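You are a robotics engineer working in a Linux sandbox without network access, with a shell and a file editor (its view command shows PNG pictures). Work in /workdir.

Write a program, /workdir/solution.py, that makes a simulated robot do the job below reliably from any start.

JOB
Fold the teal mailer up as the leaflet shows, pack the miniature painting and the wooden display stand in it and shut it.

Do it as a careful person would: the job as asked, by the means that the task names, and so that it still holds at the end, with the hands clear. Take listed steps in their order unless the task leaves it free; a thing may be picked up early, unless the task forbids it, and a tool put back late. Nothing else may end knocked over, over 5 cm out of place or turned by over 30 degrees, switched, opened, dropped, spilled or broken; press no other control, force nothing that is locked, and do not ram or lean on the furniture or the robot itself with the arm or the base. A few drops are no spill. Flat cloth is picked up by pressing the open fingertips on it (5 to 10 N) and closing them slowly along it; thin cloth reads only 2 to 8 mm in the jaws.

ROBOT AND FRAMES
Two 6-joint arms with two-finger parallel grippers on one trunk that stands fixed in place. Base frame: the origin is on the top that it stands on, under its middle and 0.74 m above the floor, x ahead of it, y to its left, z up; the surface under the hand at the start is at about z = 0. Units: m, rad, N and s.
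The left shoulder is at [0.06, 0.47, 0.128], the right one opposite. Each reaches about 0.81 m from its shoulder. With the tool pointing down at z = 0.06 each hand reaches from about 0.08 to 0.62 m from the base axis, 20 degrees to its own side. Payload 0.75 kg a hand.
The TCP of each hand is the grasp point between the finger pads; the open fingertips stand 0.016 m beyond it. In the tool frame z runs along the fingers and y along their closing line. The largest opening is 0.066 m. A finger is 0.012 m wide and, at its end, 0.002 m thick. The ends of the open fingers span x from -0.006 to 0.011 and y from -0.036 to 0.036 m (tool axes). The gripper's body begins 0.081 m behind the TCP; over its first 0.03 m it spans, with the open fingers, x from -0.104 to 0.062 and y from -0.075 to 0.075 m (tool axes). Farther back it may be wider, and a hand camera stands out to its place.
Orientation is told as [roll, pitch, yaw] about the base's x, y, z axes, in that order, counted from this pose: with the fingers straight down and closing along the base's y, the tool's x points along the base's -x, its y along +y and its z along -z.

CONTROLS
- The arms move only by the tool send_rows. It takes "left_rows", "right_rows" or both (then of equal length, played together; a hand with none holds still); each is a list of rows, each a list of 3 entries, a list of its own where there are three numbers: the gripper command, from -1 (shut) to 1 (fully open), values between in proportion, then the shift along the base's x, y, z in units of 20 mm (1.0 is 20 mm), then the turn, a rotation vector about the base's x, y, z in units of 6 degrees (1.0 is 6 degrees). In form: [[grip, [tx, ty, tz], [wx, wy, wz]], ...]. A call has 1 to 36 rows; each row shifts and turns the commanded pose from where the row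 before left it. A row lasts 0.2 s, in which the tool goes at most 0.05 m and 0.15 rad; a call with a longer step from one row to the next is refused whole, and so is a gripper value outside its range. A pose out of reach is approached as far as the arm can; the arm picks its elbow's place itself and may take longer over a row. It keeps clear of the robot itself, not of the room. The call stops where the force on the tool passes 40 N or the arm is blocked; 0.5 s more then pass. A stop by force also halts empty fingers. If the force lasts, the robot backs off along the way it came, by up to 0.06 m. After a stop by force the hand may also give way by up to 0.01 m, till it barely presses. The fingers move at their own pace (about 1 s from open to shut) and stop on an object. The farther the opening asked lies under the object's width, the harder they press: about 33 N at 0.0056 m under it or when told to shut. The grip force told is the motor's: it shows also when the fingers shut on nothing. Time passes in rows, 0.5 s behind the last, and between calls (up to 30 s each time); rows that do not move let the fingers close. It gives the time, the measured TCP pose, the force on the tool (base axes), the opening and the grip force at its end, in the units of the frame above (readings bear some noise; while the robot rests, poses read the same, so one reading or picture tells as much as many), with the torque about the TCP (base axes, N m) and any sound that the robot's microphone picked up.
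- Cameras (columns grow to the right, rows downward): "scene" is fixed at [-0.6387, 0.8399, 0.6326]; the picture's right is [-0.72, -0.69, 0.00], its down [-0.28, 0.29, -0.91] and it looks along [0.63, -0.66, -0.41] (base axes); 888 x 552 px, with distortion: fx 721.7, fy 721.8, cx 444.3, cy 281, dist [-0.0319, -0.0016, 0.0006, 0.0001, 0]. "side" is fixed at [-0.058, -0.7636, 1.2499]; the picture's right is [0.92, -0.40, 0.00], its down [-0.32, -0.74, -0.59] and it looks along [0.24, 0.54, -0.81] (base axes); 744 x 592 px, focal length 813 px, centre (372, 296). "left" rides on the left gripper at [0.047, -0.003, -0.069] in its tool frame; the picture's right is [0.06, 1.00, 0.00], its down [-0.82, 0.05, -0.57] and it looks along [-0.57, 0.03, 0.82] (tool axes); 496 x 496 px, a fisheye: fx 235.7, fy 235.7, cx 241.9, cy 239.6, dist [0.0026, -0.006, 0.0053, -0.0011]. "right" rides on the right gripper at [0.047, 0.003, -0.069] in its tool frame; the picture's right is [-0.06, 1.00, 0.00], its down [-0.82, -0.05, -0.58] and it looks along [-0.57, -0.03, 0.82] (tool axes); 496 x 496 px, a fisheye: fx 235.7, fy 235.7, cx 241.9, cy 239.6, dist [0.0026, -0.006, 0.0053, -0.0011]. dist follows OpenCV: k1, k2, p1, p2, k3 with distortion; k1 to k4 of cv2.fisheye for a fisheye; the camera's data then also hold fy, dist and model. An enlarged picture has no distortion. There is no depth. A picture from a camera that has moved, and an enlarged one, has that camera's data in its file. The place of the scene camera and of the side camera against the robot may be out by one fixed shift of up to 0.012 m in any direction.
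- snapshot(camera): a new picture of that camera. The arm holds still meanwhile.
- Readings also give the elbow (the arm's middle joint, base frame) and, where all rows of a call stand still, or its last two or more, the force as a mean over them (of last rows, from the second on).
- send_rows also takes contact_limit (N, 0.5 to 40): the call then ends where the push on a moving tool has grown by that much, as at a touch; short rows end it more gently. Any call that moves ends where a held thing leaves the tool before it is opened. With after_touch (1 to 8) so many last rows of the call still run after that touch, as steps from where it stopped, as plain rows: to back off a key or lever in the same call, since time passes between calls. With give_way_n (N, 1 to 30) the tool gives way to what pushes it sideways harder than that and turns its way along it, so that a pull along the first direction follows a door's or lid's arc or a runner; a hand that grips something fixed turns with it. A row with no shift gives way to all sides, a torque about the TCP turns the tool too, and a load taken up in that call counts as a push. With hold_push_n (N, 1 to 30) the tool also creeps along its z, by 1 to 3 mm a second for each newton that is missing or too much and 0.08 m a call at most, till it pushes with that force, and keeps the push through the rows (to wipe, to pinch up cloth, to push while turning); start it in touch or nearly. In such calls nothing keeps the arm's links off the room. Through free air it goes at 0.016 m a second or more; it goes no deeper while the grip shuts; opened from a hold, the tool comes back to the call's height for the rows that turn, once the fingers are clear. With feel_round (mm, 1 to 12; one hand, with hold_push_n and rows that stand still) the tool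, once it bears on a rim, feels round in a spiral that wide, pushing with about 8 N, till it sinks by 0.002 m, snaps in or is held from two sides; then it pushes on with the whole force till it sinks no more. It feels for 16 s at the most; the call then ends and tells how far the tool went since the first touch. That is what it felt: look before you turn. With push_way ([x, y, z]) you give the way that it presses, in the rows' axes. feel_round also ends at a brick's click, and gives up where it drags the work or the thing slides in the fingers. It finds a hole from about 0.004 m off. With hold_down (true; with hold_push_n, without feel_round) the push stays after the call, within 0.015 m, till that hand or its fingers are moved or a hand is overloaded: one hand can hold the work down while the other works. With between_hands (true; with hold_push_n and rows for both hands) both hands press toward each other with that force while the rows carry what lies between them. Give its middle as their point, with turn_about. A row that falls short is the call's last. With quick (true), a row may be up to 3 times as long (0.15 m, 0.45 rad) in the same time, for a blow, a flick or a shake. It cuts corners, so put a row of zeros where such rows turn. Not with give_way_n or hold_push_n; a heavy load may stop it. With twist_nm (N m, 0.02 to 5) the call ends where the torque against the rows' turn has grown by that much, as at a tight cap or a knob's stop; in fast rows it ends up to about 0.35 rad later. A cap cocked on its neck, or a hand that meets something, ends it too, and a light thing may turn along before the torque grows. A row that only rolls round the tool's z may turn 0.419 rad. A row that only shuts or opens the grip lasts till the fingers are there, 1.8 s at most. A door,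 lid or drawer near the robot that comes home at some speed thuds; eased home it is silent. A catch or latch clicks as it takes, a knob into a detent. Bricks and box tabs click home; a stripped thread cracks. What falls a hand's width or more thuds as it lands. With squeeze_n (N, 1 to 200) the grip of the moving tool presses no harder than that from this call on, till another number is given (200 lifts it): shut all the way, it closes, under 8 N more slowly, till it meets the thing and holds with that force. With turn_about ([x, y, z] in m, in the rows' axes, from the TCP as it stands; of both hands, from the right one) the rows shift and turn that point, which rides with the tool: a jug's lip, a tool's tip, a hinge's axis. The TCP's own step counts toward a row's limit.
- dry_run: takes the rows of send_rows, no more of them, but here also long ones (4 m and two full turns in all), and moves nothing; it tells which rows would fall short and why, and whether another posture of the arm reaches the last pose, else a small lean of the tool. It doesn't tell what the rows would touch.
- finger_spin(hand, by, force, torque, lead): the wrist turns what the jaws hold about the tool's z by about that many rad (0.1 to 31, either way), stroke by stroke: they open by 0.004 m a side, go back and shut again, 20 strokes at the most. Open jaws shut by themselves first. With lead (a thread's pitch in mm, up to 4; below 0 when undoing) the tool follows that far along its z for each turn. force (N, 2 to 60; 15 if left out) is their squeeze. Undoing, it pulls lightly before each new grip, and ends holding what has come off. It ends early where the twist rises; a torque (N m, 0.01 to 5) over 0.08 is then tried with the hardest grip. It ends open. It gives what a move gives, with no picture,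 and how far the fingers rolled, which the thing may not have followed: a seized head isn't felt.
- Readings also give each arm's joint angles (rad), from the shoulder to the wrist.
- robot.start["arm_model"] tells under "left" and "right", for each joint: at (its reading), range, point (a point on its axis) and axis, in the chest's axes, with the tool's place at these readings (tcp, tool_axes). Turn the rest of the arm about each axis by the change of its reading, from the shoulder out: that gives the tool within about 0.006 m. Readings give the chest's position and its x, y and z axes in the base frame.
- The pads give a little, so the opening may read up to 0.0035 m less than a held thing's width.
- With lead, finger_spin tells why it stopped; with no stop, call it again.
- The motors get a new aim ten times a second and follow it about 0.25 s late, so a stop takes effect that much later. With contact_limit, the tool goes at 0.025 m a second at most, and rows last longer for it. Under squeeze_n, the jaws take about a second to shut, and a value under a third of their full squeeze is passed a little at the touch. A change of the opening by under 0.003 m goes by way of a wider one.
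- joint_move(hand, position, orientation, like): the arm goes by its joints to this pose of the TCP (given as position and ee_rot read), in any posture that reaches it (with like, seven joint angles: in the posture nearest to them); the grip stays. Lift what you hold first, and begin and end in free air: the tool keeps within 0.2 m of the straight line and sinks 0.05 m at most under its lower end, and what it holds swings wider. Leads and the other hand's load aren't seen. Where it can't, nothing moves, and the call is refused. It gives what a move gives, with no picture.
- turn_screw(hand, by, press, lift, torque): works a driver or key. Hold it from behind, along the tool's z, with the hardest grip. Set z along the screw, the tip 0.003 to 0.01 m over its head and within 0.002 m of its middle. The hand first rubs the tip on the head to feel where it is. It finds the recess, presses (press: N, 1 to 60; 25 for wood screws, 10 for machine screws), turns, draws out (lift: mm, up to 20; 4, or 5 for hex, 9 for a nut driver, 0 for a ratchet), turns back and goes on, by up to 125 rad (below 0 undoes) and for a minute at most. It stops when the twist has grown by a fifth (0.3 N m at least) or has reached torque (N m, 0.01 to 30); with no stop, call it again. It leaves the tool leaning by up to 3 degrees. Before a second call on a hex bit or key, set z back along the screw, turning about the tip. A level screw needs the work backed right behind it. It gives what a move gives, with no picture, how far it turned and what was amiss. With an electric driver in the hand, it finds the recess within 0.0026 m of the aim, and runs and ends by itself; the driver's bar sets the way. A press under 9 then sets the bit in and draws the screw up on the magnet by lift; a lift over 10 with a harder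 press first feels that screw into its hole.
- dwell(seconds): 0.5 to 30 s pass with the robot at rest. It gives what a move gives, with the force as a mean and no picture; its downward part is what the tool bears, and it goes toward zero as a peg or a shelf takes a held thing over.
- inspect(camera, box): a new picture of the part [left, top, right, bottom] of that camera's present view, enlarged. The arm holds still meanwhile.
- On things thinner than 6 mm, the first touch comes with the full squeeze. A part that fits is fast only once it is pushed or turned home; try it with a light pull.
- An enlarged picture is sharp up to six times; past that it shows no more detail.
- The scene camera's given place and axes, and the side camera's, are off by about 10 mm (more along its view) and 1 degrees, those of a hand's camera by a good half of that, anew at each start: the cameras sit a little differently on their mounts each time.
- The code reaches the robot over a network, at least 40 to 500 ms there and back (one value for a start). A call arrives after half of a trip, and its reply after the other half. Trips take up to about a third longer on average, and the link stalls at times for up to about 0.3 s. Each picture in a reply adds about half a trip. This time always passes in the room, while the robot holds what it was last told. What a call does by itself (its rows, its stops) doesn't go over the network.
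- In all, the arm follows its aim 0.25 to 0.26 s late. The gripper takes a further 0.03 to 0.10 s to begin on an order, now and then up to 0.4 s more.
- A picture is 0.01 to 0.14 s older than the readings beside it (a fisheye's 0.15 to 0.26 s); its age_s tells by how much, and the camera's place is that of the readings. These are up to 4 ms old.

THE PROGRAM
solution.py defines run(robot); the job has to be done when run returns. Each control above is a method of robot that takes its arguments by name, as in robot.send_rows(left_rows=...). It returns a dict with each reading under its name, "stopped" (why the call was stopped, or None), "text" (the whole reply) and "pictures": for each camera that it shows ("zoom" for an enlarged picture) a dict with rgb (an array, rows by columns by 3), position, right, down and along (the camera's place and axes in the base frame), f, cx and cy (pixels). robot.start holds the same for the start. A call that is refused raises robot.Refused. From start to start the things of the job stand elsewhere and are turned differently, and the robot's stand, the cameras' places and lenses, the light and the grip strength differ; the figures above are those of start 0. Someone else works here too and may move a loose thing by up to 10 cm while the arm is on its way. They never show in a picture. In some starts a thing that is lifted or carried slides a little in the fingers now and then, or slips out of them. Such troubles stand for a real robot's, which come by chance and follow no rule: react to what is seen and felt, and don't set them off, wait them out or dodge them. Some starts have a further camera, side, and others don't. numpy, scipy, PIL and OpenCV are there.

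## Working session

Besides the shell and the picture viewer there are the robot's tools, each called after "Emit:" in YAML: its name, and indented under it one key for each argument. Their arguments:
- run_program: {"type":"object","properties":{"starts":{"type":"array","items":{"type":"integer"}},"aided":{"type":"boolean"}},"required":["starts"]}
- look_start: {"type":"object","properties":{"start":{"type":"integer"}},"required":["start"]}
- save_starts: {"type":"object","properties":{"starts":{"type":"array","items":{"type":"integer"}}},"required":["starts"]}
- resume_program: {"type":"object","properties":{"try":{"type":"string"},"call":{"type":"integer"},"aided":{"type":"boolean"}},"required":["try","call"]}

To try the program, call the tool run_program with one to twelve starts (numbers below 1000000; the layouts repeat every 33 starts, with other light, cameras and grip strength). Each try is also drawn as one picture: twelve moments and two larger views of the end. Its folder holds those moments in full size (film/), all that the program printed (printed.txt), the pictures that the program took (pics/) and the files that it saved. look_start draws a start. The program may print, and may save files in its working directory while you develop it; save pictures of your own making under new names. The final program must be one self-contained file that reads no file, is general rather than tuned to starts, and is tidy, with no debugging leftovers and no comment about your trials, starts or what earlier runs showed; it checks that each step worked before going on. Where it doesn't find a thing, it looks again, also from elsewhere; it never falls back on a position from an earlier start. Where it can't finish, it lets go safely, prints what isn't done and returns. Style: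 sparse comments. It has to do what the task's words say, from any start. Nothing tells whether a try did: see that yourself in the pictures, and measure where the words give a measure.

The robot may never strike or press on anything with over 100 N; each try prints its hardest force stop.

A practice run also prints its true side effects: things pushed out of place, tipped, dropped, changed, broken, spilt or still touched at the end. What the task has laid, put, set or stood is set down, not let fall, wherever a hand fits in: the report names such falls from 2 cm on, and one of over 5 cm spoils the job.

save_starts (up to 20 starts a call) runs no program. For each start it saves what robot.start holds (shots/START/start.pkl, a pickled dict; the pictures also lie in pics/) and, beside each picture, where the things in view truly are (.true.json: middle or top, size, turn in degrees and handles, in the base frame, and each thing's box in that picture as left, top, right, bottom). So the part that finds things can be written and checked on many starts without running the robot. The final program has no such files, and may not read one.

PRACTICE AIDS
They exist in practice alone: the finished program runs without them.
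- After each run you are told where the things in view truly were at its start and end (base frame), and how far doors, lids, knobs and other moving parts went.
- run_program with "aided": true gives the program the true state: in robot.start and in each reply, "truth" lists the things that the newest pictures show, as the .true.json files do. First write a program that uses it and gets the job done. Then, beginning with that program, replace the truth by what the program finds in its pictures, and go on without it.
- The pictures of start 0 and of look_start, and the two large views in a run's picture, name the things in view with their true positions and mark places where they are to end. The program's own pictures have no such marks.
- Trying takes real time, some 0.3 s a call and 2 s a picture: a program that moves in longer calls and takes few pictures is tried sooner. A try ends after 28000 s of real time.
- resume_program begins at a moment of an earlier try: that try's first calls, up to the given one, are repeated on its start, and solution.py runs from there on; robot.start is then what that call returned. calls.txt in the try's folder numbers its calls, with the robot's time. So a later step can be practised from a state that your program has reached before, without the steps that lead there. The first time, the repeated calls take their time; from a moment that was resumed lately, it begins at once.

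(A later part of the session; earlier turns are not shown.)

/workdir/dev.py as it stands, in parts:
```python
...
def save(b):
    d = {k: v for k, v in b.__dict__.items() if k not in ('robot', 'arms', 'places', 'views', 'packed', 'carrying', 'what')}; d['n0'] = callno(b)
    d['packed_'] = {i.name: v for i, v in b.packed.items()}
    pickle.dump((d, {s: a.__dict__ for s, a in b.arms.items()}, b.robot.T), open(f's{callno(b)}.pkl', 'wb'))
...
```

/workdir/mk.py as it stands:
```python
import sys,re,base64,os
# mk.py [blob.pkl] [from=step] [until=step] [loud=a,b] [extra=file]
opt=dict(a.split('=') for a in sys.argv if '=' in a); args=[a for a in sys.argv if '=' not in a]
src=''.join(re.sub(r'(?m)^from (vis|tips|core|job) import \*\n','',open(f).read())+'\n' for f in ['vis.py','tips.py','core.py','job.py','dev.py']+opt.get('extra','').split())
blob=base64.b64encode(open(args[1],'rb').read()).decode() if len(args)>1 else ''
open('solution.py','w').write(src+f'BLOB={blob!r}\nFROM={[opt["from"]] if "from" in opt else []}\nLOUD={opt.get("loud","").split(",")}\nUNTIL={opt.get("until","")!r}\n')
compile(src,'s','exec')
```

Emit:
run_program:
  starts: [4,19,20,21]
  aided: true

```text
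start 4: the program ran to its end; ended at 54 s after 25 calls; force stops 0; side effects: none; picture: runs/077_start4/film.png
truly, at the start (base frame, m): teal mailer middle [0.15, -0.006, 0.002], turned -76.0 degrees; miniature painting middle [0.349, 0.304, 0.008], turned -65.0 degrees; teal mailer inside top [0.154, -0.005, 0.003], turned -76.0 degrees; wooden display stand middle [0.212, -0.468, 0.008], turned -96.0 degrees; teal mailer lid middle [0.339, 0.041, 0.002], turned to -0.0 degrees (shut 90.0, open 0.0); teal mailer tuck flap middle [0.429, 0.064, 0.002], turned to -0.0 degrees (shut 90.0, open 0.0); teal mailer left lid wing middle [0.311, 0.159, 0.002], turned to 0.0 degrees (shut 90.0, open 0.0); teal mailer right back ear middle [0.277, -0.113, 0.002], turned to 0.0 degrees (shut 90.0, open 0.0); teal mailer back wall middle [0.245, 0.018, 0.002], turned to -0.0 degrees (shut 90.0, open 0.0); teal mailer right inner wall middle [0.201, -0.209, 0.002], turned to 0.0 degrees (shut 90.0, open 0.0); teal mailer right wall top middle [0.193, -0.176, 0.002], turned to 0.0 degrees (shut 90.0, open 0.0); blue colour block middle [0.488, 0.12, 0.008], turned -177.0 degrees; teal mailer right outer wall middle [0.184, -0.142, 0.002], turned to 0.0 degrees (shut 90.0, open 0.0); teal mailer right lid wing middle [0.37, -0.075, 0.002], turned to 0.0 degrees (shut 90.0, open 0.0); teal mailer left back ear middle [0.211, 0.148, 0.002], turned to 0.0 degrees (shut 90.0, open 0.0); orange colour block middle [0.288, -0.34, 0.008], turned -7.0 degrees
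truly, at the end (base frame, m): teal mailer middle [0.15, -0.006, 0.002], turned -76.0 degrees; miniature painting middle [0.349, 0.304, 0.008], turned -65.0 degrees; teal mailer inside top [0.154, -0.005, 0.003], turned -76.0 degrees; wooden display stand middle [0.212, -0.468, 0.008], turned -96.0 degrees; teal mailer right inner wall middle [0.201, -0.209, 0.002], turned to 0.0 degrees (shut 90.0, open 0.0); teal mailer left inner wall middle [0.099, 0.197, 0.002], turned to 0.0 degrees (shut 90.0, open 0.0); teal mailer right wall top middle [0.193, -0.176, 0.002], turned to 0.0 degrees (shut 90.0, open 0.0); teal mailer left wall top middle [0.108, 0.164, 0.002], turned to 0.0 degrees (shut 90.0, open 0.0); teal mailer right outer wall middle [0.184, -0.142, 0.002], turned to 0.0 degrees (shut 90.0, open 0.0); teal mailer left back ear middle [0.211, 0.148, 0.002], turned to 0.0 degrees (shut 90.0, open 0.0); teal mailer right front ear middle [0.089, -0.16, 0.002], turned to -0.0 degrees (shut 90.0, open 0.0); orange colour block middle [0.288, -0.34, 0.008], turned -7.0 degrees; teal mailer left outer wall middle [0.116, 0.13, 0.002], turned to 0.0 degrees (shut 90.0, open 0.0); teal mailer left lid wing middle [0.311, 0.159, 0.002], turned to 0.0 degrees (shut 90.0, open 0.0); teal mailer right back ear middle [0.277, -0.113, 0.002], turned to 0.0 degrees (shut 90.0, open 0.0); teal mailer left front ear middle [0.024, 0.101, 0.002], turned to -0.0 degrees (shut 90.0, open 0.0)
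truly, parts that move: teal mailer lid turns from 90 (shut) to 0 (open) degrees: -0 at the start, -0 to -0 on the way, -0 at the end; teal mailer tuck flap turns from 90 (shut) to 0 (open) degrees: -0 at the start, -0 to -0 on the way, -0 at the end; teal mailer left lid wing turns from 90 (shut) to 0 (open) degrees: 0 at the start, 0 to 0 on the way, 0 at the end; teal mailer right back ear turns from 90 (shut) to 0 (open) degrees: 0 at the start, 0 to 0 on the way, 0 at the end; teal mailer back wall turns from 90 (shut) to 0 (open) degrees: -0 at the start, -0 to -0 on the way, -0 at the end; teal mailer right inner wall turns from 90 (shut) to 0 (open) degrees: 0 at the start, 0 to 0 on the way, 0 at the end; teal mailer right wall top turns from 90 (shut) to 0 (open) degrees: 0 at the start, 0 to 0 on the way, 0 at the end; teal mailer right outer wall turns from 90 (shut) to 0 (open) degrees: 0 at the start, 0 to 0 on the way, 0 at the end

start 19: the program ran to its end; ended at 41 s after 24 calls; force stops 0; side effects: none; picture: runs/077_start19/film.png
truly, at the start (base frame, m): teal mailer middle [0.14, 0.033, 0.002], turned -83.0 degrees; miniature painting middle [0.317, 0.462, 0.008], turned -65.0 degrees; teal mailer inside top [0.144, 0.034, 0.003], turned -83.0 degrees; wooden display stand middle [0.065, -0.286, 0.008], turned -4.0 degrees; teal mailer back wall middle [0.238, 0.045, 0.002], turned to -0.0 degrees (shut 90.0, open 0.0); teal mailer lid middle [0.333, 0.057, 0.002], turned to -0.0 degrees (shut 90.0, open 0.0); teal mailer right lid wing middle [0.35, -0.062, 0.002], turned to 0.0 degrees (shut 90.0, open 0.0); teal mailer right back ear middle [0.253, -0.089, 0.002], turned to 0.0 degrees (shut 90.0, open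 0.0); teal mailer tuck flap middle [0.425, 0.069, 0.002], turned to -0.0 degrees (shut 90.0, open 0.0); teal mailer right outer wall middle [0.158, -0.106, 0.002], turned to 0.0 degrees (shut 90.0, open 0.0); teal mailer left lid wing middle [0.32, 0.177, 0.002], turned to 0.0 degrees (shut 90.0, open 0.0); teal mailer right wall top middle [0.162, -0.14, 0.002], turned to 0.0 degrees (shut 90.0, open 0.0); teal mailer left back ear middle [0.22, 0.179, 0.002], turned to 0.0 degrees (shut 90.0, open 0.0); teal mailer right inner wall middle [0.166, -0.174, 0.002], turned to 0.0 degrees (shut 90.0, open 0.0); orange colour block middle [0.288, -0.24, 0.008], turned -7.0 degrees; teal mailer left outer wall middle [0.123, 0.172, 0.002], turned to 0.0 degrees (shut 90.0, open 0.0)
truly, at the end (base frame, m): teal mailer middle [0.14, 0.033, 0.002], turned -83.0 degrees; miniature painting middle [0.317, 0.462, 0.008], turned -65.0 degrees; teal mailer inside top [0.144, 0.034, 0.003], turned -83.0 degrees; wooden display stand middle [0.065, -0.286, 0.008], turned -4.0 degrees; teal mailer left inner wall middle [0.115, 0.241, 0.002], turned to 0.0 degrees (shut 90.0, open 0.0); teal mailer left wall top middle [0.119, 0.207, 0.002], turned to 0.0 degrees (shut 90.0, open 0.0); teal mailer right inner wall middle [0.166, -0.174, 0.002], turned to 0.0 degrees (shut 90.0, open 0.0); teal mailer left outer wall middle [0.123, 0.172, 0.002], turned to 0.0 degrees (shut 90.0, open 0.0); teal mailer left back ear middle [0.22, 0.179, 0.002], turned to 0.0 degrees (shut 90.0, open 0.0); orange colour block middle [0.288, -0.24, 0.008], turned -7.0 degrees; teal mailer right wall top middle [0.162, -0.14, 0.002], turned to 0.0 degrees (shut 90.0, open 0.0); teal mailer right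 outer wall middle [0.158, -0.106, 0.002], turned to 0.0 degrees (shut 90.0, open 0.0); teal mailer left front ear middle [0.028, 0.155, 0.002], turned to -0.0 degrees (shut 90.0, open 0.0); teal mailer right front ear middle [0.061, -0.112, 0.002], turned to -0.0 degrees (shut 90.0, open 0.0); teal mailer left lid wing middle [0.32, 0.177, 0.002], turned to 0.0 degrees (shut 90.0, open 0.0); teal mailer right back ear middle [0.253, -0.089, 0.002], turned to 0.0 degrees (shut 90.0, open 0.0)
truly, parts that move: teal mailer back wall turns from 90 (shut) to 0 (open) degrees: -0 at the start, -0 to -0 on the way, -0 at the end; teal mailer lid turns from 90 (shut) to 0 (open) degrees: -0 at the start, -0 to -0 on the way, -0 at the end; teal mailer right lid wing turns from 90 (shut) to 0 (open) degrees: 0 at the start, 0 to 0 on the way, 0 at the end; teal mailer right back ear turns from 90 (shut) to 0 (open) degrees: 0 at the start, 0 to 0 on the way, 0 at the end; teal mailer tuck flap turns from 90 (shut) to 0 (open) degrees: -0 at the start, -0 to -0 on the way, -0 at the end; teal mailer right outer wall turns from 90 (shut) to 0 (open) degrees: 0 at the start, 0 to 0 on the way, 0 at the end; teal mailer left lid wing turns from 90 (shut) to 0 (open) degrees: 0 at the start, 0 to 0 on the way, 0 at the end; teal mailer right wall top turns from 90 (shut) to 0 (open) degrees: 0 at the start, 0 to 0 on the way, 0 at the end

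start 20: the program ran to its end; ended at 54 s after 25 calls; force stops 0; side effects: none; picture: runs/077_start20/film.png
truly, at the start (base frame, m): teal mailer middle [0.17, -0.038, 0.002], turned -74.0 degrees; miniature painting middle [0.236, 0.222, 0.008], turned -22.0 degrees; teal mailer inside top [0.174, -0.037, 0.003], turned -74.0 degrees; wooden display stand middle [0.076, -0.289, 0.008], turned -6.0 degrees; teal mailer lid middle [0.357, 0.017, 0.002], turned to -0.0 degrees (shut 90.0, open 0.0); teal mailer tuck flap middle [0.446, 0.043, 0.002], turned to -0.0 degrees (shut 90.0, open 0.0); teal mailer left lid wing middle [0.324, 0.133, 0.002], turned to 0.0 degrees (shut 90.0, open 0.0); teal mailer back wall middle [0.264, -0.01, 0.002], turned to -0.0 degrees (shut 90.0, open 0.0); teal mailer right lid wing middle [0.392, -0.099, 0.002], turned to 0.0 degrees (shut 90.0, open 0.0); teal mailer left back ear middle [0.225, 0.119, 0.002], turned to 0.0 degrees (shut 90.0, open 0.0); teal mailer right back ear middle [0.301, -0.14, 0.002], turned to 0.0 degrees (shut 90.0, open 0.0); blue colour block middle [0.538, 0.12, 0.008], turned -177.0 degrees; teal mailer right wall top middle [0.219, -0.206, 0.002], turned to 0.0 degrees (shut 90.0, open 0.0); teal mailer right inner wall middle [0.228, -0.239, 0.002], turned to 0.0 degrees (shut 90.0, open 0.0); teal mailer right outer wall middle [0.209, -0.172, 0.002], turned to 0.0 degrees (shut 90.0, open 0.0); teal mailer left outer wall middle [0.131, 0.096, 0.002], turned to 0.0 degrees (shut 90.0, open 0.0)
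truly, at the end (base frame, m): teal mailer middle [0.17, -0.038, 0.002], turned -74.0 degrees; miniature painting middle [0.236, 0.222, 0.008], turned -22.0 degrees; teal mailer inside top [0.174, -0.037, 0.003], turned -74.0 degrees; wooden display stand middle [0.076, -0.289, 0.008], turned -6.0 degrees; teal mailer right inner wall middle [0.228, -0.239, 0.002], turned to 0.0 degrees (shut 90.0, open 0.0); teal mailer right wall top middle [0.219, -0.206, 0.002], turned to 0.0 degrees (shut 90.0, open 0.0); teal mailer right front ear middle [0.115, -0.194, 0.002], turned to -0.0 degrees (shut 90.0, open 0.0); teal mailer right outer wall middle [0.209, -0.172, 0.002], turned to 0.0 degrees (shut 90.0, open 0.0); teal mailer left inner wall middle [0.111, 0.163, 0.002], turned to 0.0 degrees (shut 90.0, open 0.0); teal mailer left wall top middle [0.121, 0.13, 0.002], turned to 0.0 degrees (shut 90.0, open 0.0); teal mailer left back ear middle [0.225, 0.119, 0.002], turned to 0.0 degrees (shut 90.0, open 0.0); teal mailer left outer wall middle [0.131, 0.096, 0.002], turned to 0.0 degrees (shut 90.0, open 0.0); orange colour block middle [0.338, -0.34, 0.008], turned -7.0 degrees; teal mailer right back ear middle [0.301, -0.14, 0.002], turned to 0.0 degrees (shut 90.0, open 0.0); teal mailer left lid wing middle [0.324, 0.133, 0.002], turned to 0.0 degrees (shut 90.0, open 0.0); teal mailer front wall middle [0.076, -0.065, 0.002], turned to 0.0 degrees (shut 90.0, open 0.0)
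truly, parts that move: teal mailer lid turns from 90 (shut) to 0 (open) degrees: -0 at the start, -0 to -0 on the way, -0 at the end; teal mailer tuck flap turns from 90 (shut) to 0 (open) degrees: -0 at the start, -0 to -0 on the way, -0 at the end; teal mailer left lid wing turns from 90 (shut) to 0 (open) degrees: 0 at the start, 0 to 0 on the way, 0 at the end; teal mailer back wall turns from 90 (shut) to 0 (open) degrees: -0 at the start, -0 to -0 on the way, -0 at the end; teal mailer right lid wing turns from 90 (shut) to 0 (open) degrees: 0 at the start, 0 to 0 on the way, 0 at the end; teal mailer left back ear turns from 90 (shut) to 0 (open) degrees: 0 at the start, 0 to 0 on the way, 0 at the end; teal mailer right back ear turns from 90 (shut) to 0 (open) degrees: 0 at the start, 0 to 0 on the way, 0 at the end; teal mailer right wall top turns from 90 (shut) to 0 (open) degrees: 0 at the start, 0 to 0 on the way, 0 at the end

start 21: the program ran to its end; ended at 57 s after 25 calls; force stops 0; side effects: none; picture: runs/077_start21/film.png
truly, at the start (base frame, m): teal mailer middle [0.165, 0.068, 0.002], turned -67.0 degrees; miniature painting middle [0.392, 0.443, 0.008], turned -167.0 degrees; teal mailer inside top [0.169, 0.07, 0.003], turned -67.0 degrees; wooden display stand middle [0.051, -0.308, 0.008], turned 8.0 degrees; teal mailer right back ear middle [0.307, -0.018, 0.002], turned to 0.0 degrees (shut 90.0, open 0.0); teal mailer right lid wing middle [0.393, 0.034, 0.002], turned to 0.0 degrees (shut 90.0, open 0.0); teal mailer right wall top middle [0.234, -0.093, 0.002], turned to 0.0 degrees (shut 90.0, open 0.0); teal mailer right inner wall middle [0.247, -0.124, 0.002], turned to 0.0 degrees (shut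 90.0, open 0.0); teal mailer right outer wall middle [0.22, -0.061, 0.002], turned to 0.0 degrees (shut 90.0, open 0.0); teal mailer left lid wing middle [0.298, 0.256, 0.002], turned to 0.0 degrees (shut 90.0, open 0.0); orange colour block middle [0.338, -0.24, 0.008], turned -7.0 degrees; teal mailer back wall middle [0.255, 0.107, 0.002], turned to -0.0 degrees (shut 90.0, open 0.0); teal mailer lid middle [0.344, 0.144, 0.002], turned to -0.0 degrees (shut 90.0, open 0.0); teal mailer tuck flap middle [0.429, 0.181, 0.002], turned to -0.0 degrees (shut 90.0, open 0.0); teal mailer left back ear middle [0.201, 0.23, 0.002], turned to 0.0 degrees (shut 90.0, open 0.0); teal mailer right front ear middle [0.129, -0.094, 0.002], turned to -0.0 degrees (shut 90.0, open 0.0)
truly, at the end (base frame, m): teal mailer middle [0.165, 0.068, 0.002], turned -67.0 degrees; miniature painting middle [0.392, 0.443, 0.008], turned -167.0 degrees; teal mailer inside top [0.169, 0.07, 0.003], turned -67.0 degrees; wooden display stand middle [0.051, -0.308, 0.008], turned 8.0 degrees; teal mailer left back ear middle [0.201, 0.23, 0.002], turned to 0.0 degrees (shut 90.0, open 0.0); teal mailer left wall top middle [0.096, 0.229, 0.002], turned to 0.0 degrees (shut 90.0, open 0.0); teal mailer left inner wall middle [0.083, 0.26, 0.002], turned to 0.0 degrees (shut 90.0, open 0.0); teal mailer left outer wall middle [0.11, 0.197, 0.002], turned to 0.0 degrees (shut 90.0, open 0.0); teal mailer left lid wing middle [0.298, 0.256, 0.002], turned to 0.0 degrees (shut 90.0, open 0.0); teal mailer right inner wall middle [0.247, -0.124, 0.002], turned to 0.0 degrees (shut 90.0, open 0.0); orange colour block middle [0.338, -0.24, 0.008], turned -7.0 degrees; teal mailer right front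 ear middle [0.129, -0.094, 0.002], turned to -0.0 degrees (shut 90.0, open 0.0); teal mailer right wall top middle [0.234, -0.093, 0.002], turned to 0.0 degrees (shut 90.0, open 0.0); teal mailer back wall middle [0.255, 0.107, 0.002], turned to -0.0 degrees (shut 90.0, open 0.0); teal mailer left front ear middle [0.023, 0.154, 0.002], turned to -0.0 degrees (shut 90.0, open 0.0); teal mailer right outer wall middle [0.22, -0.061, 0.002], turned to 0.0 degrees (shut 90.0, open 0.0)
truly, parts that move: teal mailer right back ear turns from 90 (shut) to 0 (open) degrees: 0 at the start, 0 to 0 on the way, 0 at the end; teal mailer right lid wing turns from 90 (shut) to 0 (open) degrees: 0 at the start, 0 to 0 on the way, 0 at the end; teal mailer right wall top turns from 90 (shut) to 0 (open) degrees: 0 at the start, 0 to 0 on the way, 0 at the end; teal mailer right inner wall turns from 90 (shut) to 0 (open) degrees: 0 at the start, 0 to 0 on the way, 0 at the end; teal mailer right outer wall turns from 90 (shut) to 0 (open) degrees: 0 at the start, 0 to 0 on the way, 0 at the end; teal mailer left lid wing turns from 90 (shut) to 0 (open) degrees: 0 at the start, 0 to 0 on the way, 0 at the end; teal mailer back wall turns from 90 (shut) to 0 (open) degrees: -0 at the start, -0 to -0 on the way, -0 at the end; teal mailer lid turns from 90 (shut) to 0 (open) degrees: -0 at the start, -0 to -0 on the way, -0 at the end
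```

```bash
cd /workdir; for d in runs/077*; do echo == $d; cat $d/log.txt; done
```

```text
== runs/077_start19
cal 24 [140.  33.   7.] [ 6.1 -1.5 -0.3] sights [0.7 0.4] [0.6 0.4]
                                                                                                                                                        ~~~~^^^
  File "solution.py", line 1412, in save
    pickle.dump((d, {s: a.__dict__ for s, a in b.arms.items()}, b.robot.T), open(f's{callno(b)}.pkl', 'wb'))
    ~~~~~~~~~~~^^^^^^^^^^^^^^^^^^^^^^^^^^^^^^^^^^^^^^^^^^^^^^^^^^^^^^^^^^^^^^^^^^^^^^^^^^^^^^^^^^^^^^^^^^^^^
_pickle.PicklingError: Can't pickle <class '<run_path>.View'>: import of module '<run_path>' failed

M=140,33,2,7,t0
== runs/077_start20
cal 25 [170. -38.  16.] [-3.2 -1.7  0.8] sights [0.5 0.6] [1.5 0.2]
                                                                                                                                                        ~~~~^^^
  File "solution.py", line 1412, in save
    pickle.dump((d, {s: a.__dict__ for s, a in b.arms.items()}, b.robot.T), open(f's{callno(b)}.pkl', 'wb'))
    ~~~~~~~~~~~^^^^^^^^^^^^^^^^^^^^^^^^^^^^^^^^^^^^^^^^^^^^^^^^^^^^^^^^^^^^^^^^^^^^^^^^^^^^^^^^^^^^^^^^^^^^^
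_pickle.PicklingError: Can't pickle <class '<run_path>.View'>: import of module '<run_path>' failed

M=170,-38,2,16,t0
== runs/077_start21
6 L[51 166 55] e[11 -4 5] F[-1 -3 1] w65.9 R[38 -170 51] e[-2 0 1] F[4 2 -2] w66.0 M=165,68,2,23,t0  left hand out of reach, approached as far as the arm can: row 5 (row 5: the arm would meet the robot's body; short by 0.002 m and 0.052 rad)
cal 25 [165.  68.  23.] [-5.  -0.6  0.2] sights [0.6 0.4] [0.7 0.2]
                                                                                                                                                        ~~~~^^^
  File "solution.py", line 1412, in save
    pickle.dump((d, {s: a.__dict__ for s, a in b.arms.items()}, b.robot.T), open(f's{callno(b)}.pkl', 'wb'))
    ~~~~~~~~~~~^^^^^^^^^^^^^^^^^^^^^^^^^^^^^^^^^^^^^^^^^^^^^^^^^^^^^^^^^^^^^^^^^^^^^^^^^^^^^^^^^^^^^^^^^^^^^
_pickle.PicklingError: Can't pickle <class '<run_path>.View'>: import of module '<run_path>' failed

M=165,68,2,23,t0
== runs/077_start4
cal 25 [150.  -6.  14.] [ 3.7  0.6 -0.3] sights [0.6 0.3] [0.8 0.2]
                                                                                                                                                        ~~~~^^^
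  File "solution.py", line 1412, in save
    pickle.dump((d, {s: a.__dict__ for s, a in b.arms.items()}, b.robot.T), open(f's{callno(b)}.pkl', 'wb'))
    ~~~~~~~~~~~^^^^^^^^^^^^^^^^^^^^^^^^^^^^^^^^^^^^^^^^^^^^^^^^^^^^^^^^^^^^^^^^^^^^^^^^^^^^^^^^^^^^^^^^^^^^^
_pickle.PicklingError: Can't pickle <class '<run_path>.View'>: import of module '<run_path>' failed

M=150,-6,2,14,t0
```

```bash
cd /workdir; sed -i "s/'carrying', 'what')/'carrying', 'what', 'shots')/" dev.py; python3 mk.py loud=drag,again
```

```text
(no output)
```

Emit:
run_program:
  starts: [4,19,20,21]
  aided: true

```text
start 4: the program ran to its end; ended at 1068 s after 482 calls; force stops 0; side effects: none; picture: runs/078_start4/film.png
truly, at the start (base frame, m): teal mailer middle [0.15, -0.006, 0.002], turned -76.0 degrees; miniature painting middle [0.349, 0.304, 0.008], turned -65.0 degrees; teal mailer inside top [0.154, -0.005, 0.003], turned -76.0 degrees; wooden display stand middle [0.212, -0.468, 0.008], turned -96.0 degrees; teal mailer lid middle [0.339, 0.041, 0.002], turned to -0.0 degrees (shut 90.0, open 0.0); teal mailer tuck flap middle [0.429, 0.064, 0.002], turned to -0.0 degrees (shut 90.0, open 0.0); teal mailer left lid wing middle [0.311, 0.159, 0.002], turned to 0.0 degrees (shut 90.0, open 0.0); teal mailer right back ear middle [0.277, -0.113, 0.002], turned to 0.0 degrees (shut 90.0, open 0.0); teal mailer back wall middle [0.245, 0.018, 0.002], turned to -0.0 degrees (shut 90.0, open 0.0); teal mailer right inner wall middle [0.201, -0.209, 0.002], turned to 0.0 degrees (shut 90.0, open 0.0); teal mailer right wall top middle [0.193, -0.176, 0.002], turned to 0.0 degrees (shut 90.0, open 0.0); blue colour block middle [0.488, 0.12, 0.008], turned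 -177.0 degrees; teal mailer right outer wall middle [0.184, -0.142, 0.002], turned to 0.0 degrees (shut 90.0, open 0.0); teal mailer right lid wing middle [0.37, -0.075, 0.002], turned to 0.0 degrees (shut 90.0, open 0.0); teal mailer left back ear middle [0.211, 0.148, 0.002], turned to 0.0 degrees (shut 90.0, open 0.0); orange colour block middle [0.288, -0.34, 0.008], turned -7.0 degrees
truly, at the end (base frame, m): teal mailer middle [0.239, 0.006, 0.002], turned -93.0 degrees; miniature painting middle [0.243, 0.041, 0.011], turned -2.0 degrees; teal mailer inside top [0.243, 0.006, 0.003], turned -93.0 degrees; wooden display stand middle [0.237, -0.028, 0.011], turned 176.0 degrees; teal mailer left wall top middle [0.245, 0.112, 0.065], turned to 81.7 degrees (shut 90.0, open 0.0); teal mailer right wall top middle [0.233, -0.099, 0.065], turned to 81.3 degrees (shut 90.0, open 0.0); teal mailer left front ear middle [0.208, 0.114, 0.033], turned to 89.6 degrees (shut 90.0, open 0.0); teal mailer right front ear middle [0.195, -0.096, 0.033], turned to 89.6 degrees (shut 90.0, open 0.0); teal mailer left outer wall middle [0.246, 0.115, 0.033], turned to 89.6 degrees (shut 90.0, open 0.0); teal mailer left lid wing middle [0.245, 0.104, 0.039], turned to 89.1 degrees (shut 90.0, open 0.0); teal mailer right outer wall middle [0.233, -0.102, 0.033], turned to 89.6 degrees (shut 90.0, open 0.0); teal mailer left inner wall middle [0.245, 0.108, 0.034], turned to 97.6 degrees (shut 90.0, open 0.0); teal mailer right inner wall middle [0.233, -0.095, 0.035], turned to 98.0 degrees (shut 90.0, open 0.0); orange colour block middle [0.288, -0.34, 0.008], turned -7.0 degrees; teal mailer left back ear middle [0.282, 0.109, 0.031], turned to 89.6 degrees (shut 90.0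, open 0.0); teal mailer lid middle [0.24, 0.006, 0.062], turned to 91.2 degrees (shut 90.0, open 0.0)
truly, parts that move: teal mailer lid turns from 90 (shut) to 0 (open) degrees: -0 at the start, -1.3 to 91.2 on the way, 91.2 at the end; teal mailer tuck flap turns from 90 (shut) to 0 (open) degrees: -0 at the start, -0 to 114.2 on the way, 88.3 at the end; teal mailer left lid wing turns from 90 (shut) to 0 (open) degrees: 0 at the start, 0 to 154.2 on the way, 89.1 at the end; teal mailer right back ear turns from 90 (shut) to 0 (open) degrees: 0 at the start, 0 to 141.4 on the way, 89.6 at the end; teal mailer back wall turns from 90 (shut) to 0 (open) degrees: -0 at the start, -0.1 to 128 on the way, 90.8 at the end; teal mailer right inner wall turns from 90 (shut) to 0 (open) degrees: 0 at the start, 0 to 109.8 on the way, 98 at the end; teal mailer right wall top turns from 90 (shut) to 0 (open) degrees: 0 at the start, 0 to 98.5 on the way, 81.3 at the end; teal mailer right outer wall turns from 90 (shut) to 0 (open) degrees: 0 at the start, 0 to 90.4 on the way, 89.6 at the end

start 19: the program ran to its end; ended at 932 s after 427 calls; force stops 0; side effects: none; picture: runs/078_start19/film.png
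truly, at the start (base frame, m): teal mailer middle [0.14, 0.033, 0.002], turned -83.0 degrees; miniature painting middle [0.317, 0.462, 0.008], turned -65.0 degrees; teal mailer inside top [0.144, 0.034, 0.003], turned -83.0 degrees; wooden display stand middle [0.065, -0.286, 0.008], turned -4.0 degrees; teal mailer back wall middle [0.238, 0.045, 0.002], turned to -0.0 degrees (shut 90.0, open 0.0); teal mailer lid middle [0.333, 0.057, 0.002], turned to -0.0 degrees (shut 90.0, open 0.0); teal mailer right lid wing middle [0.35, -0.062, 0.002], turned to 0.0 degrees (shut 90.0, open 0.0); teal mailer right back ear middle [0.253, -0.089, 0.002], turned to 0.0 degrees (shut 90.0, open 0.0); teal mailer tuck flap middle [0.425, 0.069, 0.002], turned to -0.0 degrees (shut 90.0, open 0.0); teal mailer right outer wall middle [0.158, -0.106, 0.002], turned to 0.0 degrees (shut 90.0, open 0.0); teal mailer left lid wing middle [0.32, 0.177, 0.002], turned to 0.0 degrees (shut 90.0, open 0.0); teal mailer right wall top middle [0.162, -0.14, 0.002], turned to 0.0 degrees (shut 90.0, open 0.0); teal mailer left back ear middle [0.22, 0.179, 0.002], turned to 0.0 degrees (shut 90.0, open 0.0); teal mailer right inner wall middle [0.166, -0.174, 0.002], turned to 0.0 degrees (shut 90.0, open 0.0); orange colour block middle [0.288, -0.24, 0.008], turned -7.0 degrees; teal mailer left outer wall middle [0.123, 0.172, 0.002], turned to 0.0 degrees (shut 90.0, open 0.0)
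truly, at the end (base frame, m): teal mailer middle [0.242, 0.042, 0.002], turned -95.0 degrees; miniature painting middle [0.245, 0.078, 0.011], turned -5.0 degrees; teal mailer inside top [0.246, 0.042, 0.003], turned -95.0 degrees; wooden display stand middle [0.238, 0.006, 0.011], turned 175.0 degrees; teal mailer left wall top middle [0.251, 0.147, 0.065], turned to 81.6 degrees (shut 90.0, open 0.0); teal mailer left front ear middle [0.212, 0.15, 0.033], turned to 89.6 degrees (shut 90.0, open 0.0); teal mailer left outer wall middle [0.251, 0.15, 0.033], turned to 89.6 degrees (shut 90.0, open 0.0); teal mailer left lid wing middle [0.251, 0.138, 0.039], turned to 91.1 degrees (shut 90.0, open 0.0); teal mailer left inner wall middle [0.25, 0.143, 0.035], turned to 97.7 degrees (shut 90.0, open 0.0); teal mailer left back ear middle [0.287, 0.144, 0.032], turned to 89.6 degrees (shut 90.0, open 0.0); teal mailer right wall top middle [0.232, -0.063, 0.065], turned to 83.4 degrees (shut 90.0, open 0.0); orange colour block middle [0.288, -0.24, 0.008], turned -7.0 degrees; teal mailer lid middle [0.243, 0.042, 0.062], turned to 92.4 degrees (shut 90.0, open 0.0); teal mailer front wall middle [0.174, 0.048, 0.033], turned to 86.9 degrees (shut 90.0, open 0.0); teal mailer tuck flap middle [0.179, 0.047, 0.032], turned to 87.0 degrees (shut 90.0, open 0.0); teal mailer right front ear middle [0.194, -0.059, 0.033], turned to 89.6 degrees (shut 90.0, open 0.0)
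truly, parts that move: teal mailer back wall turns from 90 (shut) to 0 (open) degrees: -0 at the start, -0.1 to 90 on the way, 89.7 at the end; teal mailer lid turns from 90 (shut) to 0 (open) degrees: -0 at the start, -1.5 to 92.4 on the way, 92.4 at the end; teal mailer right lid wing turns from 90 (shut) to 0 (open) degrees: 0 at the start, 0 to 157.5 on the way, 89.1 at the end; teal mailer right back ear turns from 90 (shut) to 0 (open) degrees: 0 at the start, -0.2 to 141.6 on the way, 89.5 at the end; teal mailer tuck flap turns from 90 (shut) to 0 (open) degrees: -0 at the start, -0 to 113.5 on the way, 87 at the end; teal mailer right outer wall turns from 90 (shut) to 0 (open) degrees: 0 at the start, 0 to 90.4 on the way, 89.6 at the end; teal mailer left lid wing turns from 90 (shut) to 0 (open) degrees: 0 at the start, 0 to 156.7 on the way, 91.1 at the end; teal mailer right wall top turns from 90 (shut) to 0 (open) degrees: 0 at the start, 0 to 99 on the way, 83.4 at the end

start 20: the program ran to its end; ended at 1084 s after 502 calls; force stops 2, the hardest at 42 N; side effects: none; picture: runs/078_start20/film.png
truly, at the start (base frame, m): teal mailer middle [0.17, -0.038, 0.002], turned -74.0 degrees; miniature painting middle [0.236, 0.222, 0.008], turned -22.0 degrees; teal mailer inside top [0.174, -0.037, 0.003], turned -74.0 degrees; wooden display stand middle [0.076, -0.289, 0.008], turned -6.0 degrees; teal mailer lid middle [0.357, 0.017, 0.002], turned to -0.0 degrees (shut 90.0, open 0.0); teal mailer tuck flap middle [0.446, 0.043, 0.002], turned to -0.0 degrees (shut 90.0, open 0.0); teal mailer left lid wing middle [0.324, 0.133, 0.002], turned to 0.0 degrees (shut 90.0, open 0.0); teal mailer back wall middle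 [0.264, -0.01, 0.002], turned to -0.0 degrees (shut 90.0, open 0.0); teal mailer right lid wing middle [0.392, -0.099, 0.002], turned to 0.0 degrees (shut 90.0, open 0.0); teal mailer left back ear middle [0.225, 0.119, 0.002], turned to 0.0 degrees (shut 90.0, open 0.0); teal mailer right back ear middle [0.301, -0.14, 0.002], turned to 0.0 degrees (shut 90.0, open 0.0); blue colour block middle [0.538, 0.12, 0.008], turned -177.0 degrees; teal mailer right wall top middle [0.219, -0.206, 0.002], turned to 0.0 degrees (shut 90.0, open 0.0); teal mailer right inner wall middle [0.228, -0.239, 0.002], turned to 0.0 degrees (shut 90.0, open 0.0); teal mailer right outer wall middle [0.209, -0.172, 0.002], turned to 0.0 degrees (shut 90.0, open 0.0); teal mailer left outer wall middle [0.131, 0.096, 0.002], turned to 0.0 degrees (shut 90.0, open 0.0)
truly, at the end (base frame, m): teal mailer middle [0.238, 0.011, 0.002], turned -96.0 degrees; miniature painting middle [0.249, 0.047, 0.011], turned -6.0 degrees; teal mailer inside top [0.241, 0.011, 0.003], turned -96.0 degrees; wooden display stand middle [0.244, -0.035, 0.011], turned 175.0 degrees; teal mailer left wall top middle [0.248, 0.116, 0.065], turned to 84.9 degrees (shut 90.0, open 0.0); teal mailer right wall top middle [0.227, -0.093, 0.065], turned to 84.2 degrees (shut 90.0, open 0.0); teal mailer left front ear middle [0.21, 0.12, 0.033], turned to 89.6 degrees (shut 90.0, open 0.0); teal mailer left outer wall middle [0.248, 0.119, 0.033], turned to 89.6 degrees (shut 90.0, open 0.0); teal mailer left lid wing middle [0.246, 0.108, 0.039], turned to 89.1 degrees (shut 90.0, open 0.0); teal mailer left inner wall middle [0.247, 0.112, 0.034], turned to 94.4 degrees (shut 90.0, open 0.0); teal mailer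 right front ear middle [0.189, -0.09, 0.033], turned to 89.6 degrees (shut 90.0, open 0.0); teal mailer right outer wall middle [0.227, -0.097, 0.033], turned to 89.6 degrees (shut 90.0, open 0.0); teal mailer right lid wing middle [0.228, -0.086, 0.039], turned to 89.1 degrees (shut 90.0, open 0.0); teal mailer right inner wall middle [0.228, -0.09, 0.034], turned to 95.2 degrees (shut 90.0, open 0.0); teal mailer left back ear middle [0.283, 0.112, 0.031], turned to 89.6 degrees (shut 90.0, open 0.0); teal mailer right back ear middle [0.263, -0.097, 0.031], turned to 89.6 degrees (shut 90.0, open 0.0)
truly, parts that move: teal mailer lid turns from 90 (shut) to 0 (open) degrees: -0 at the start, -1.7 to 90.8 on the way, 90.8 at the end; teal mailer tuck flap turns from 90 (shut) to 0 (open) degrees: -0 at the start, -0 to 129.5 on the way, 88.7 at the end; teal mailer left lid wing turns from 90 (shut) to 0 (open) degrees: 0 at the start, 0 to 158.9 on the way, 89.1 at the end; teal mailer back wall turns from 90 (shut) to 0 (open) degrees: -0 at the start, -0.1 to 129.1 on the way, 91.2 at the end; teal mailer right lid wing turns from 90 (shut) to 0 (open) degrees: 0 at the start, -0.2 to 157.5 on the way, 89.1 at the end; teal mailer left back ear turns from 90 (shut) to 0 (open) degrees: 0 at the start, 0 to 139.4 on the way, 89.6 at the end; teal mailer right back ear turns from 90 (shut) to 0 (open) degrees: 0 at the start, 0 to 141.4 on the way, 89.6 at the end; teal mailer right wall top turns from 90 (shut) to 0 (open) degrees: 0 at the start, 0 to 99.3 on the way, 84.2 at the end

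start 21: the program ran to its end; ended at 1137 s after 490 calls; force stops 0; side effects: none; picture: runs/078_start21/film.png
truly, at the start (base frame, m): teal mailer middle [0.165, 0.068, 0.002], turned -67.0 degrees; miniature painting middle [0.392, 0.443, 0.008], turned -167.0 degrees; teal mailer inside top [0.169, 0.07, 0.003], turned -67.0 degrees; wooden display stand middle [0.051, -0.308, 0.008], turned 8.0 degrees; teal mailer right back ear middle [0.307, -0.018, 0.002], turned to 0.0 degrees (shut 90.0, open 0.0); teal mailer right lid wing middle [0.393, 0.034, 0.002], turned to 0.0 degrees (shut 90.0, open 0.0); teal mailer right wall top middle [0.234, -0.093, 0.002], turned to 0.0 degrees (shut 90.0, open 0.0); teal mailer right inner wall middle [0.247, -0.124, 0.002], turned to 0.0 degrees (shut 90.0, open 0.0); teal mailer right outer wall middle [0.22, -0.061, 0.002], turned to 0.0 degrees (shut 90.0, open 0.0); teal mailer left lid wing middle [0.298, 0.256, 0.002], turned to 0.0 degrees (shut 90.0, open 0.0); orange colour block middle [0.338, -0.24, 0.008], turned -7.0 degrees; teal mailer back wall middle [0.255, 0.107, 0.002], turned to -0.0 degrees (shut 90.0, open 0.0); teal mailer lid middle [0.344, 0.144, 0.002], turned to -0.0 degrees (shut 90.0, open 0.0); teal mailer tuck flap middle [0.429, 0.181, 0.002], turned to -0.0 degrees (shut 90.0, open 0.0); teal mailer left back ear middle [0.201, 0.23, 0.002], turned to 0.0 degrees (shut 90.0, open 0.0); teal mailer right front ear middle [0.129, -0.094, 0.002], turned to -0.0 degrees (shut 90.0, open 0.0)
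truly, at the end (base frame, m): teal mailer middle [0.244, 0.013, 0.002], turned -94.0 degrees; miniature painting middle [0.248, 0.047, 0.011], turned -3.0 degrees; teal mailer inside top [0.248, 0.013, 0.003], turned -94.0 degrees; wooden display stand middle [0.241, -0.023, 0.011], turned -5.0 degrees; teal mailer left wall top middle [0.251, 0.118, 0.065], turned to 82.9 degrees (shut 90.0, open 0.0); teal mailer right wall top middle [0.236, -0.092, 0.065], turned to 82.9 degrees (shut 90.0, open 0.0); teal mailer left front ear middle [0.214, 0.12, 0.033], turned to 89.6 degrees (shut 90.0, open 0.0); teal mailer left outer wall middle [0.252, 0.121, 0.033], turned to 89.6 degrees (shut 90.0, open 0.0); teal mailer left lid wing middle [0.252, 0.11, 0.039], turned to 89.1 degrees (shut 90.0, open 0.0); teal mailer left inner wall middle [0.251, 0.114, 0.034], turned to 96.4 degrees (shut 90.0, open 0.0); teal mailer right front ear middle [0.198, -0.089, 0.033], turned to 89.6 degrees (shut 90.0, open 0.0); teal mailer right outer wall middle [0.236, -0.095, 0.033], turned to 89.6 degrees (shut 90.0, open 0.0); teal mailer right lid wing middle [0.237, -0.084, 0.039], turned to 89.1 degrees (shut 90.0, open 0.0); teal mailer right inner wall middle [0.236, -0.088, 0.034], turned to 96.4 degrees (shut 90.0, open 0.0); teal mailer left back ear middle [0.288, 0.115, 0.032], turned to 89.6 degrees (shut 90.0, open 0.0); teal mailer right back ear middle [0.272, -0.095, 0.032], turned to 89.6 degrees (shut 90.0, open 0.0)
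truly, parts that move: teal mailer right back ear turns from 90 (shut) to 0 (open) degrees: 0 at the start, 0 to 138.7 on the way, 89.6 at the end; teal mailer right lid wing turns from 90 (shut) to 0 (open) degrees: 0 at the start, 0 to 155.7 on the way, 89.1 at the end; teal mailer right wall top turns from 90 (shut) to 0 (open) degrees: 0 at the start, 0 to 99.1 on the way, 82.9 at the end; teal mailer right inner wall turns from 90 (shut) to 0 (open) degrees: 0 at the start, 0 to 108.7 on the way, 96.4 at the end; teal mailer right outer wall turns from 90 (shut) to 0 (open) degrees: 0 at the start, 0 to 90.4 on the way, 89.6 at the end; teal mailer left lid wing turns from 90 (shut) to 0 (open) degrees: 0 at the start, 0 to 152.3 on the way, 89.1 at the end; teal mailer back wall turns from 90 (shut) to 0 (open) degrees: -0 at the start, -0 to 128 on the way, 90.1 at the end; teal mailer lid turns from 90 (shut) to 0 (open) degrees: -0 at the start, -2 to 91.9 on the way, 91.9 at the end
```

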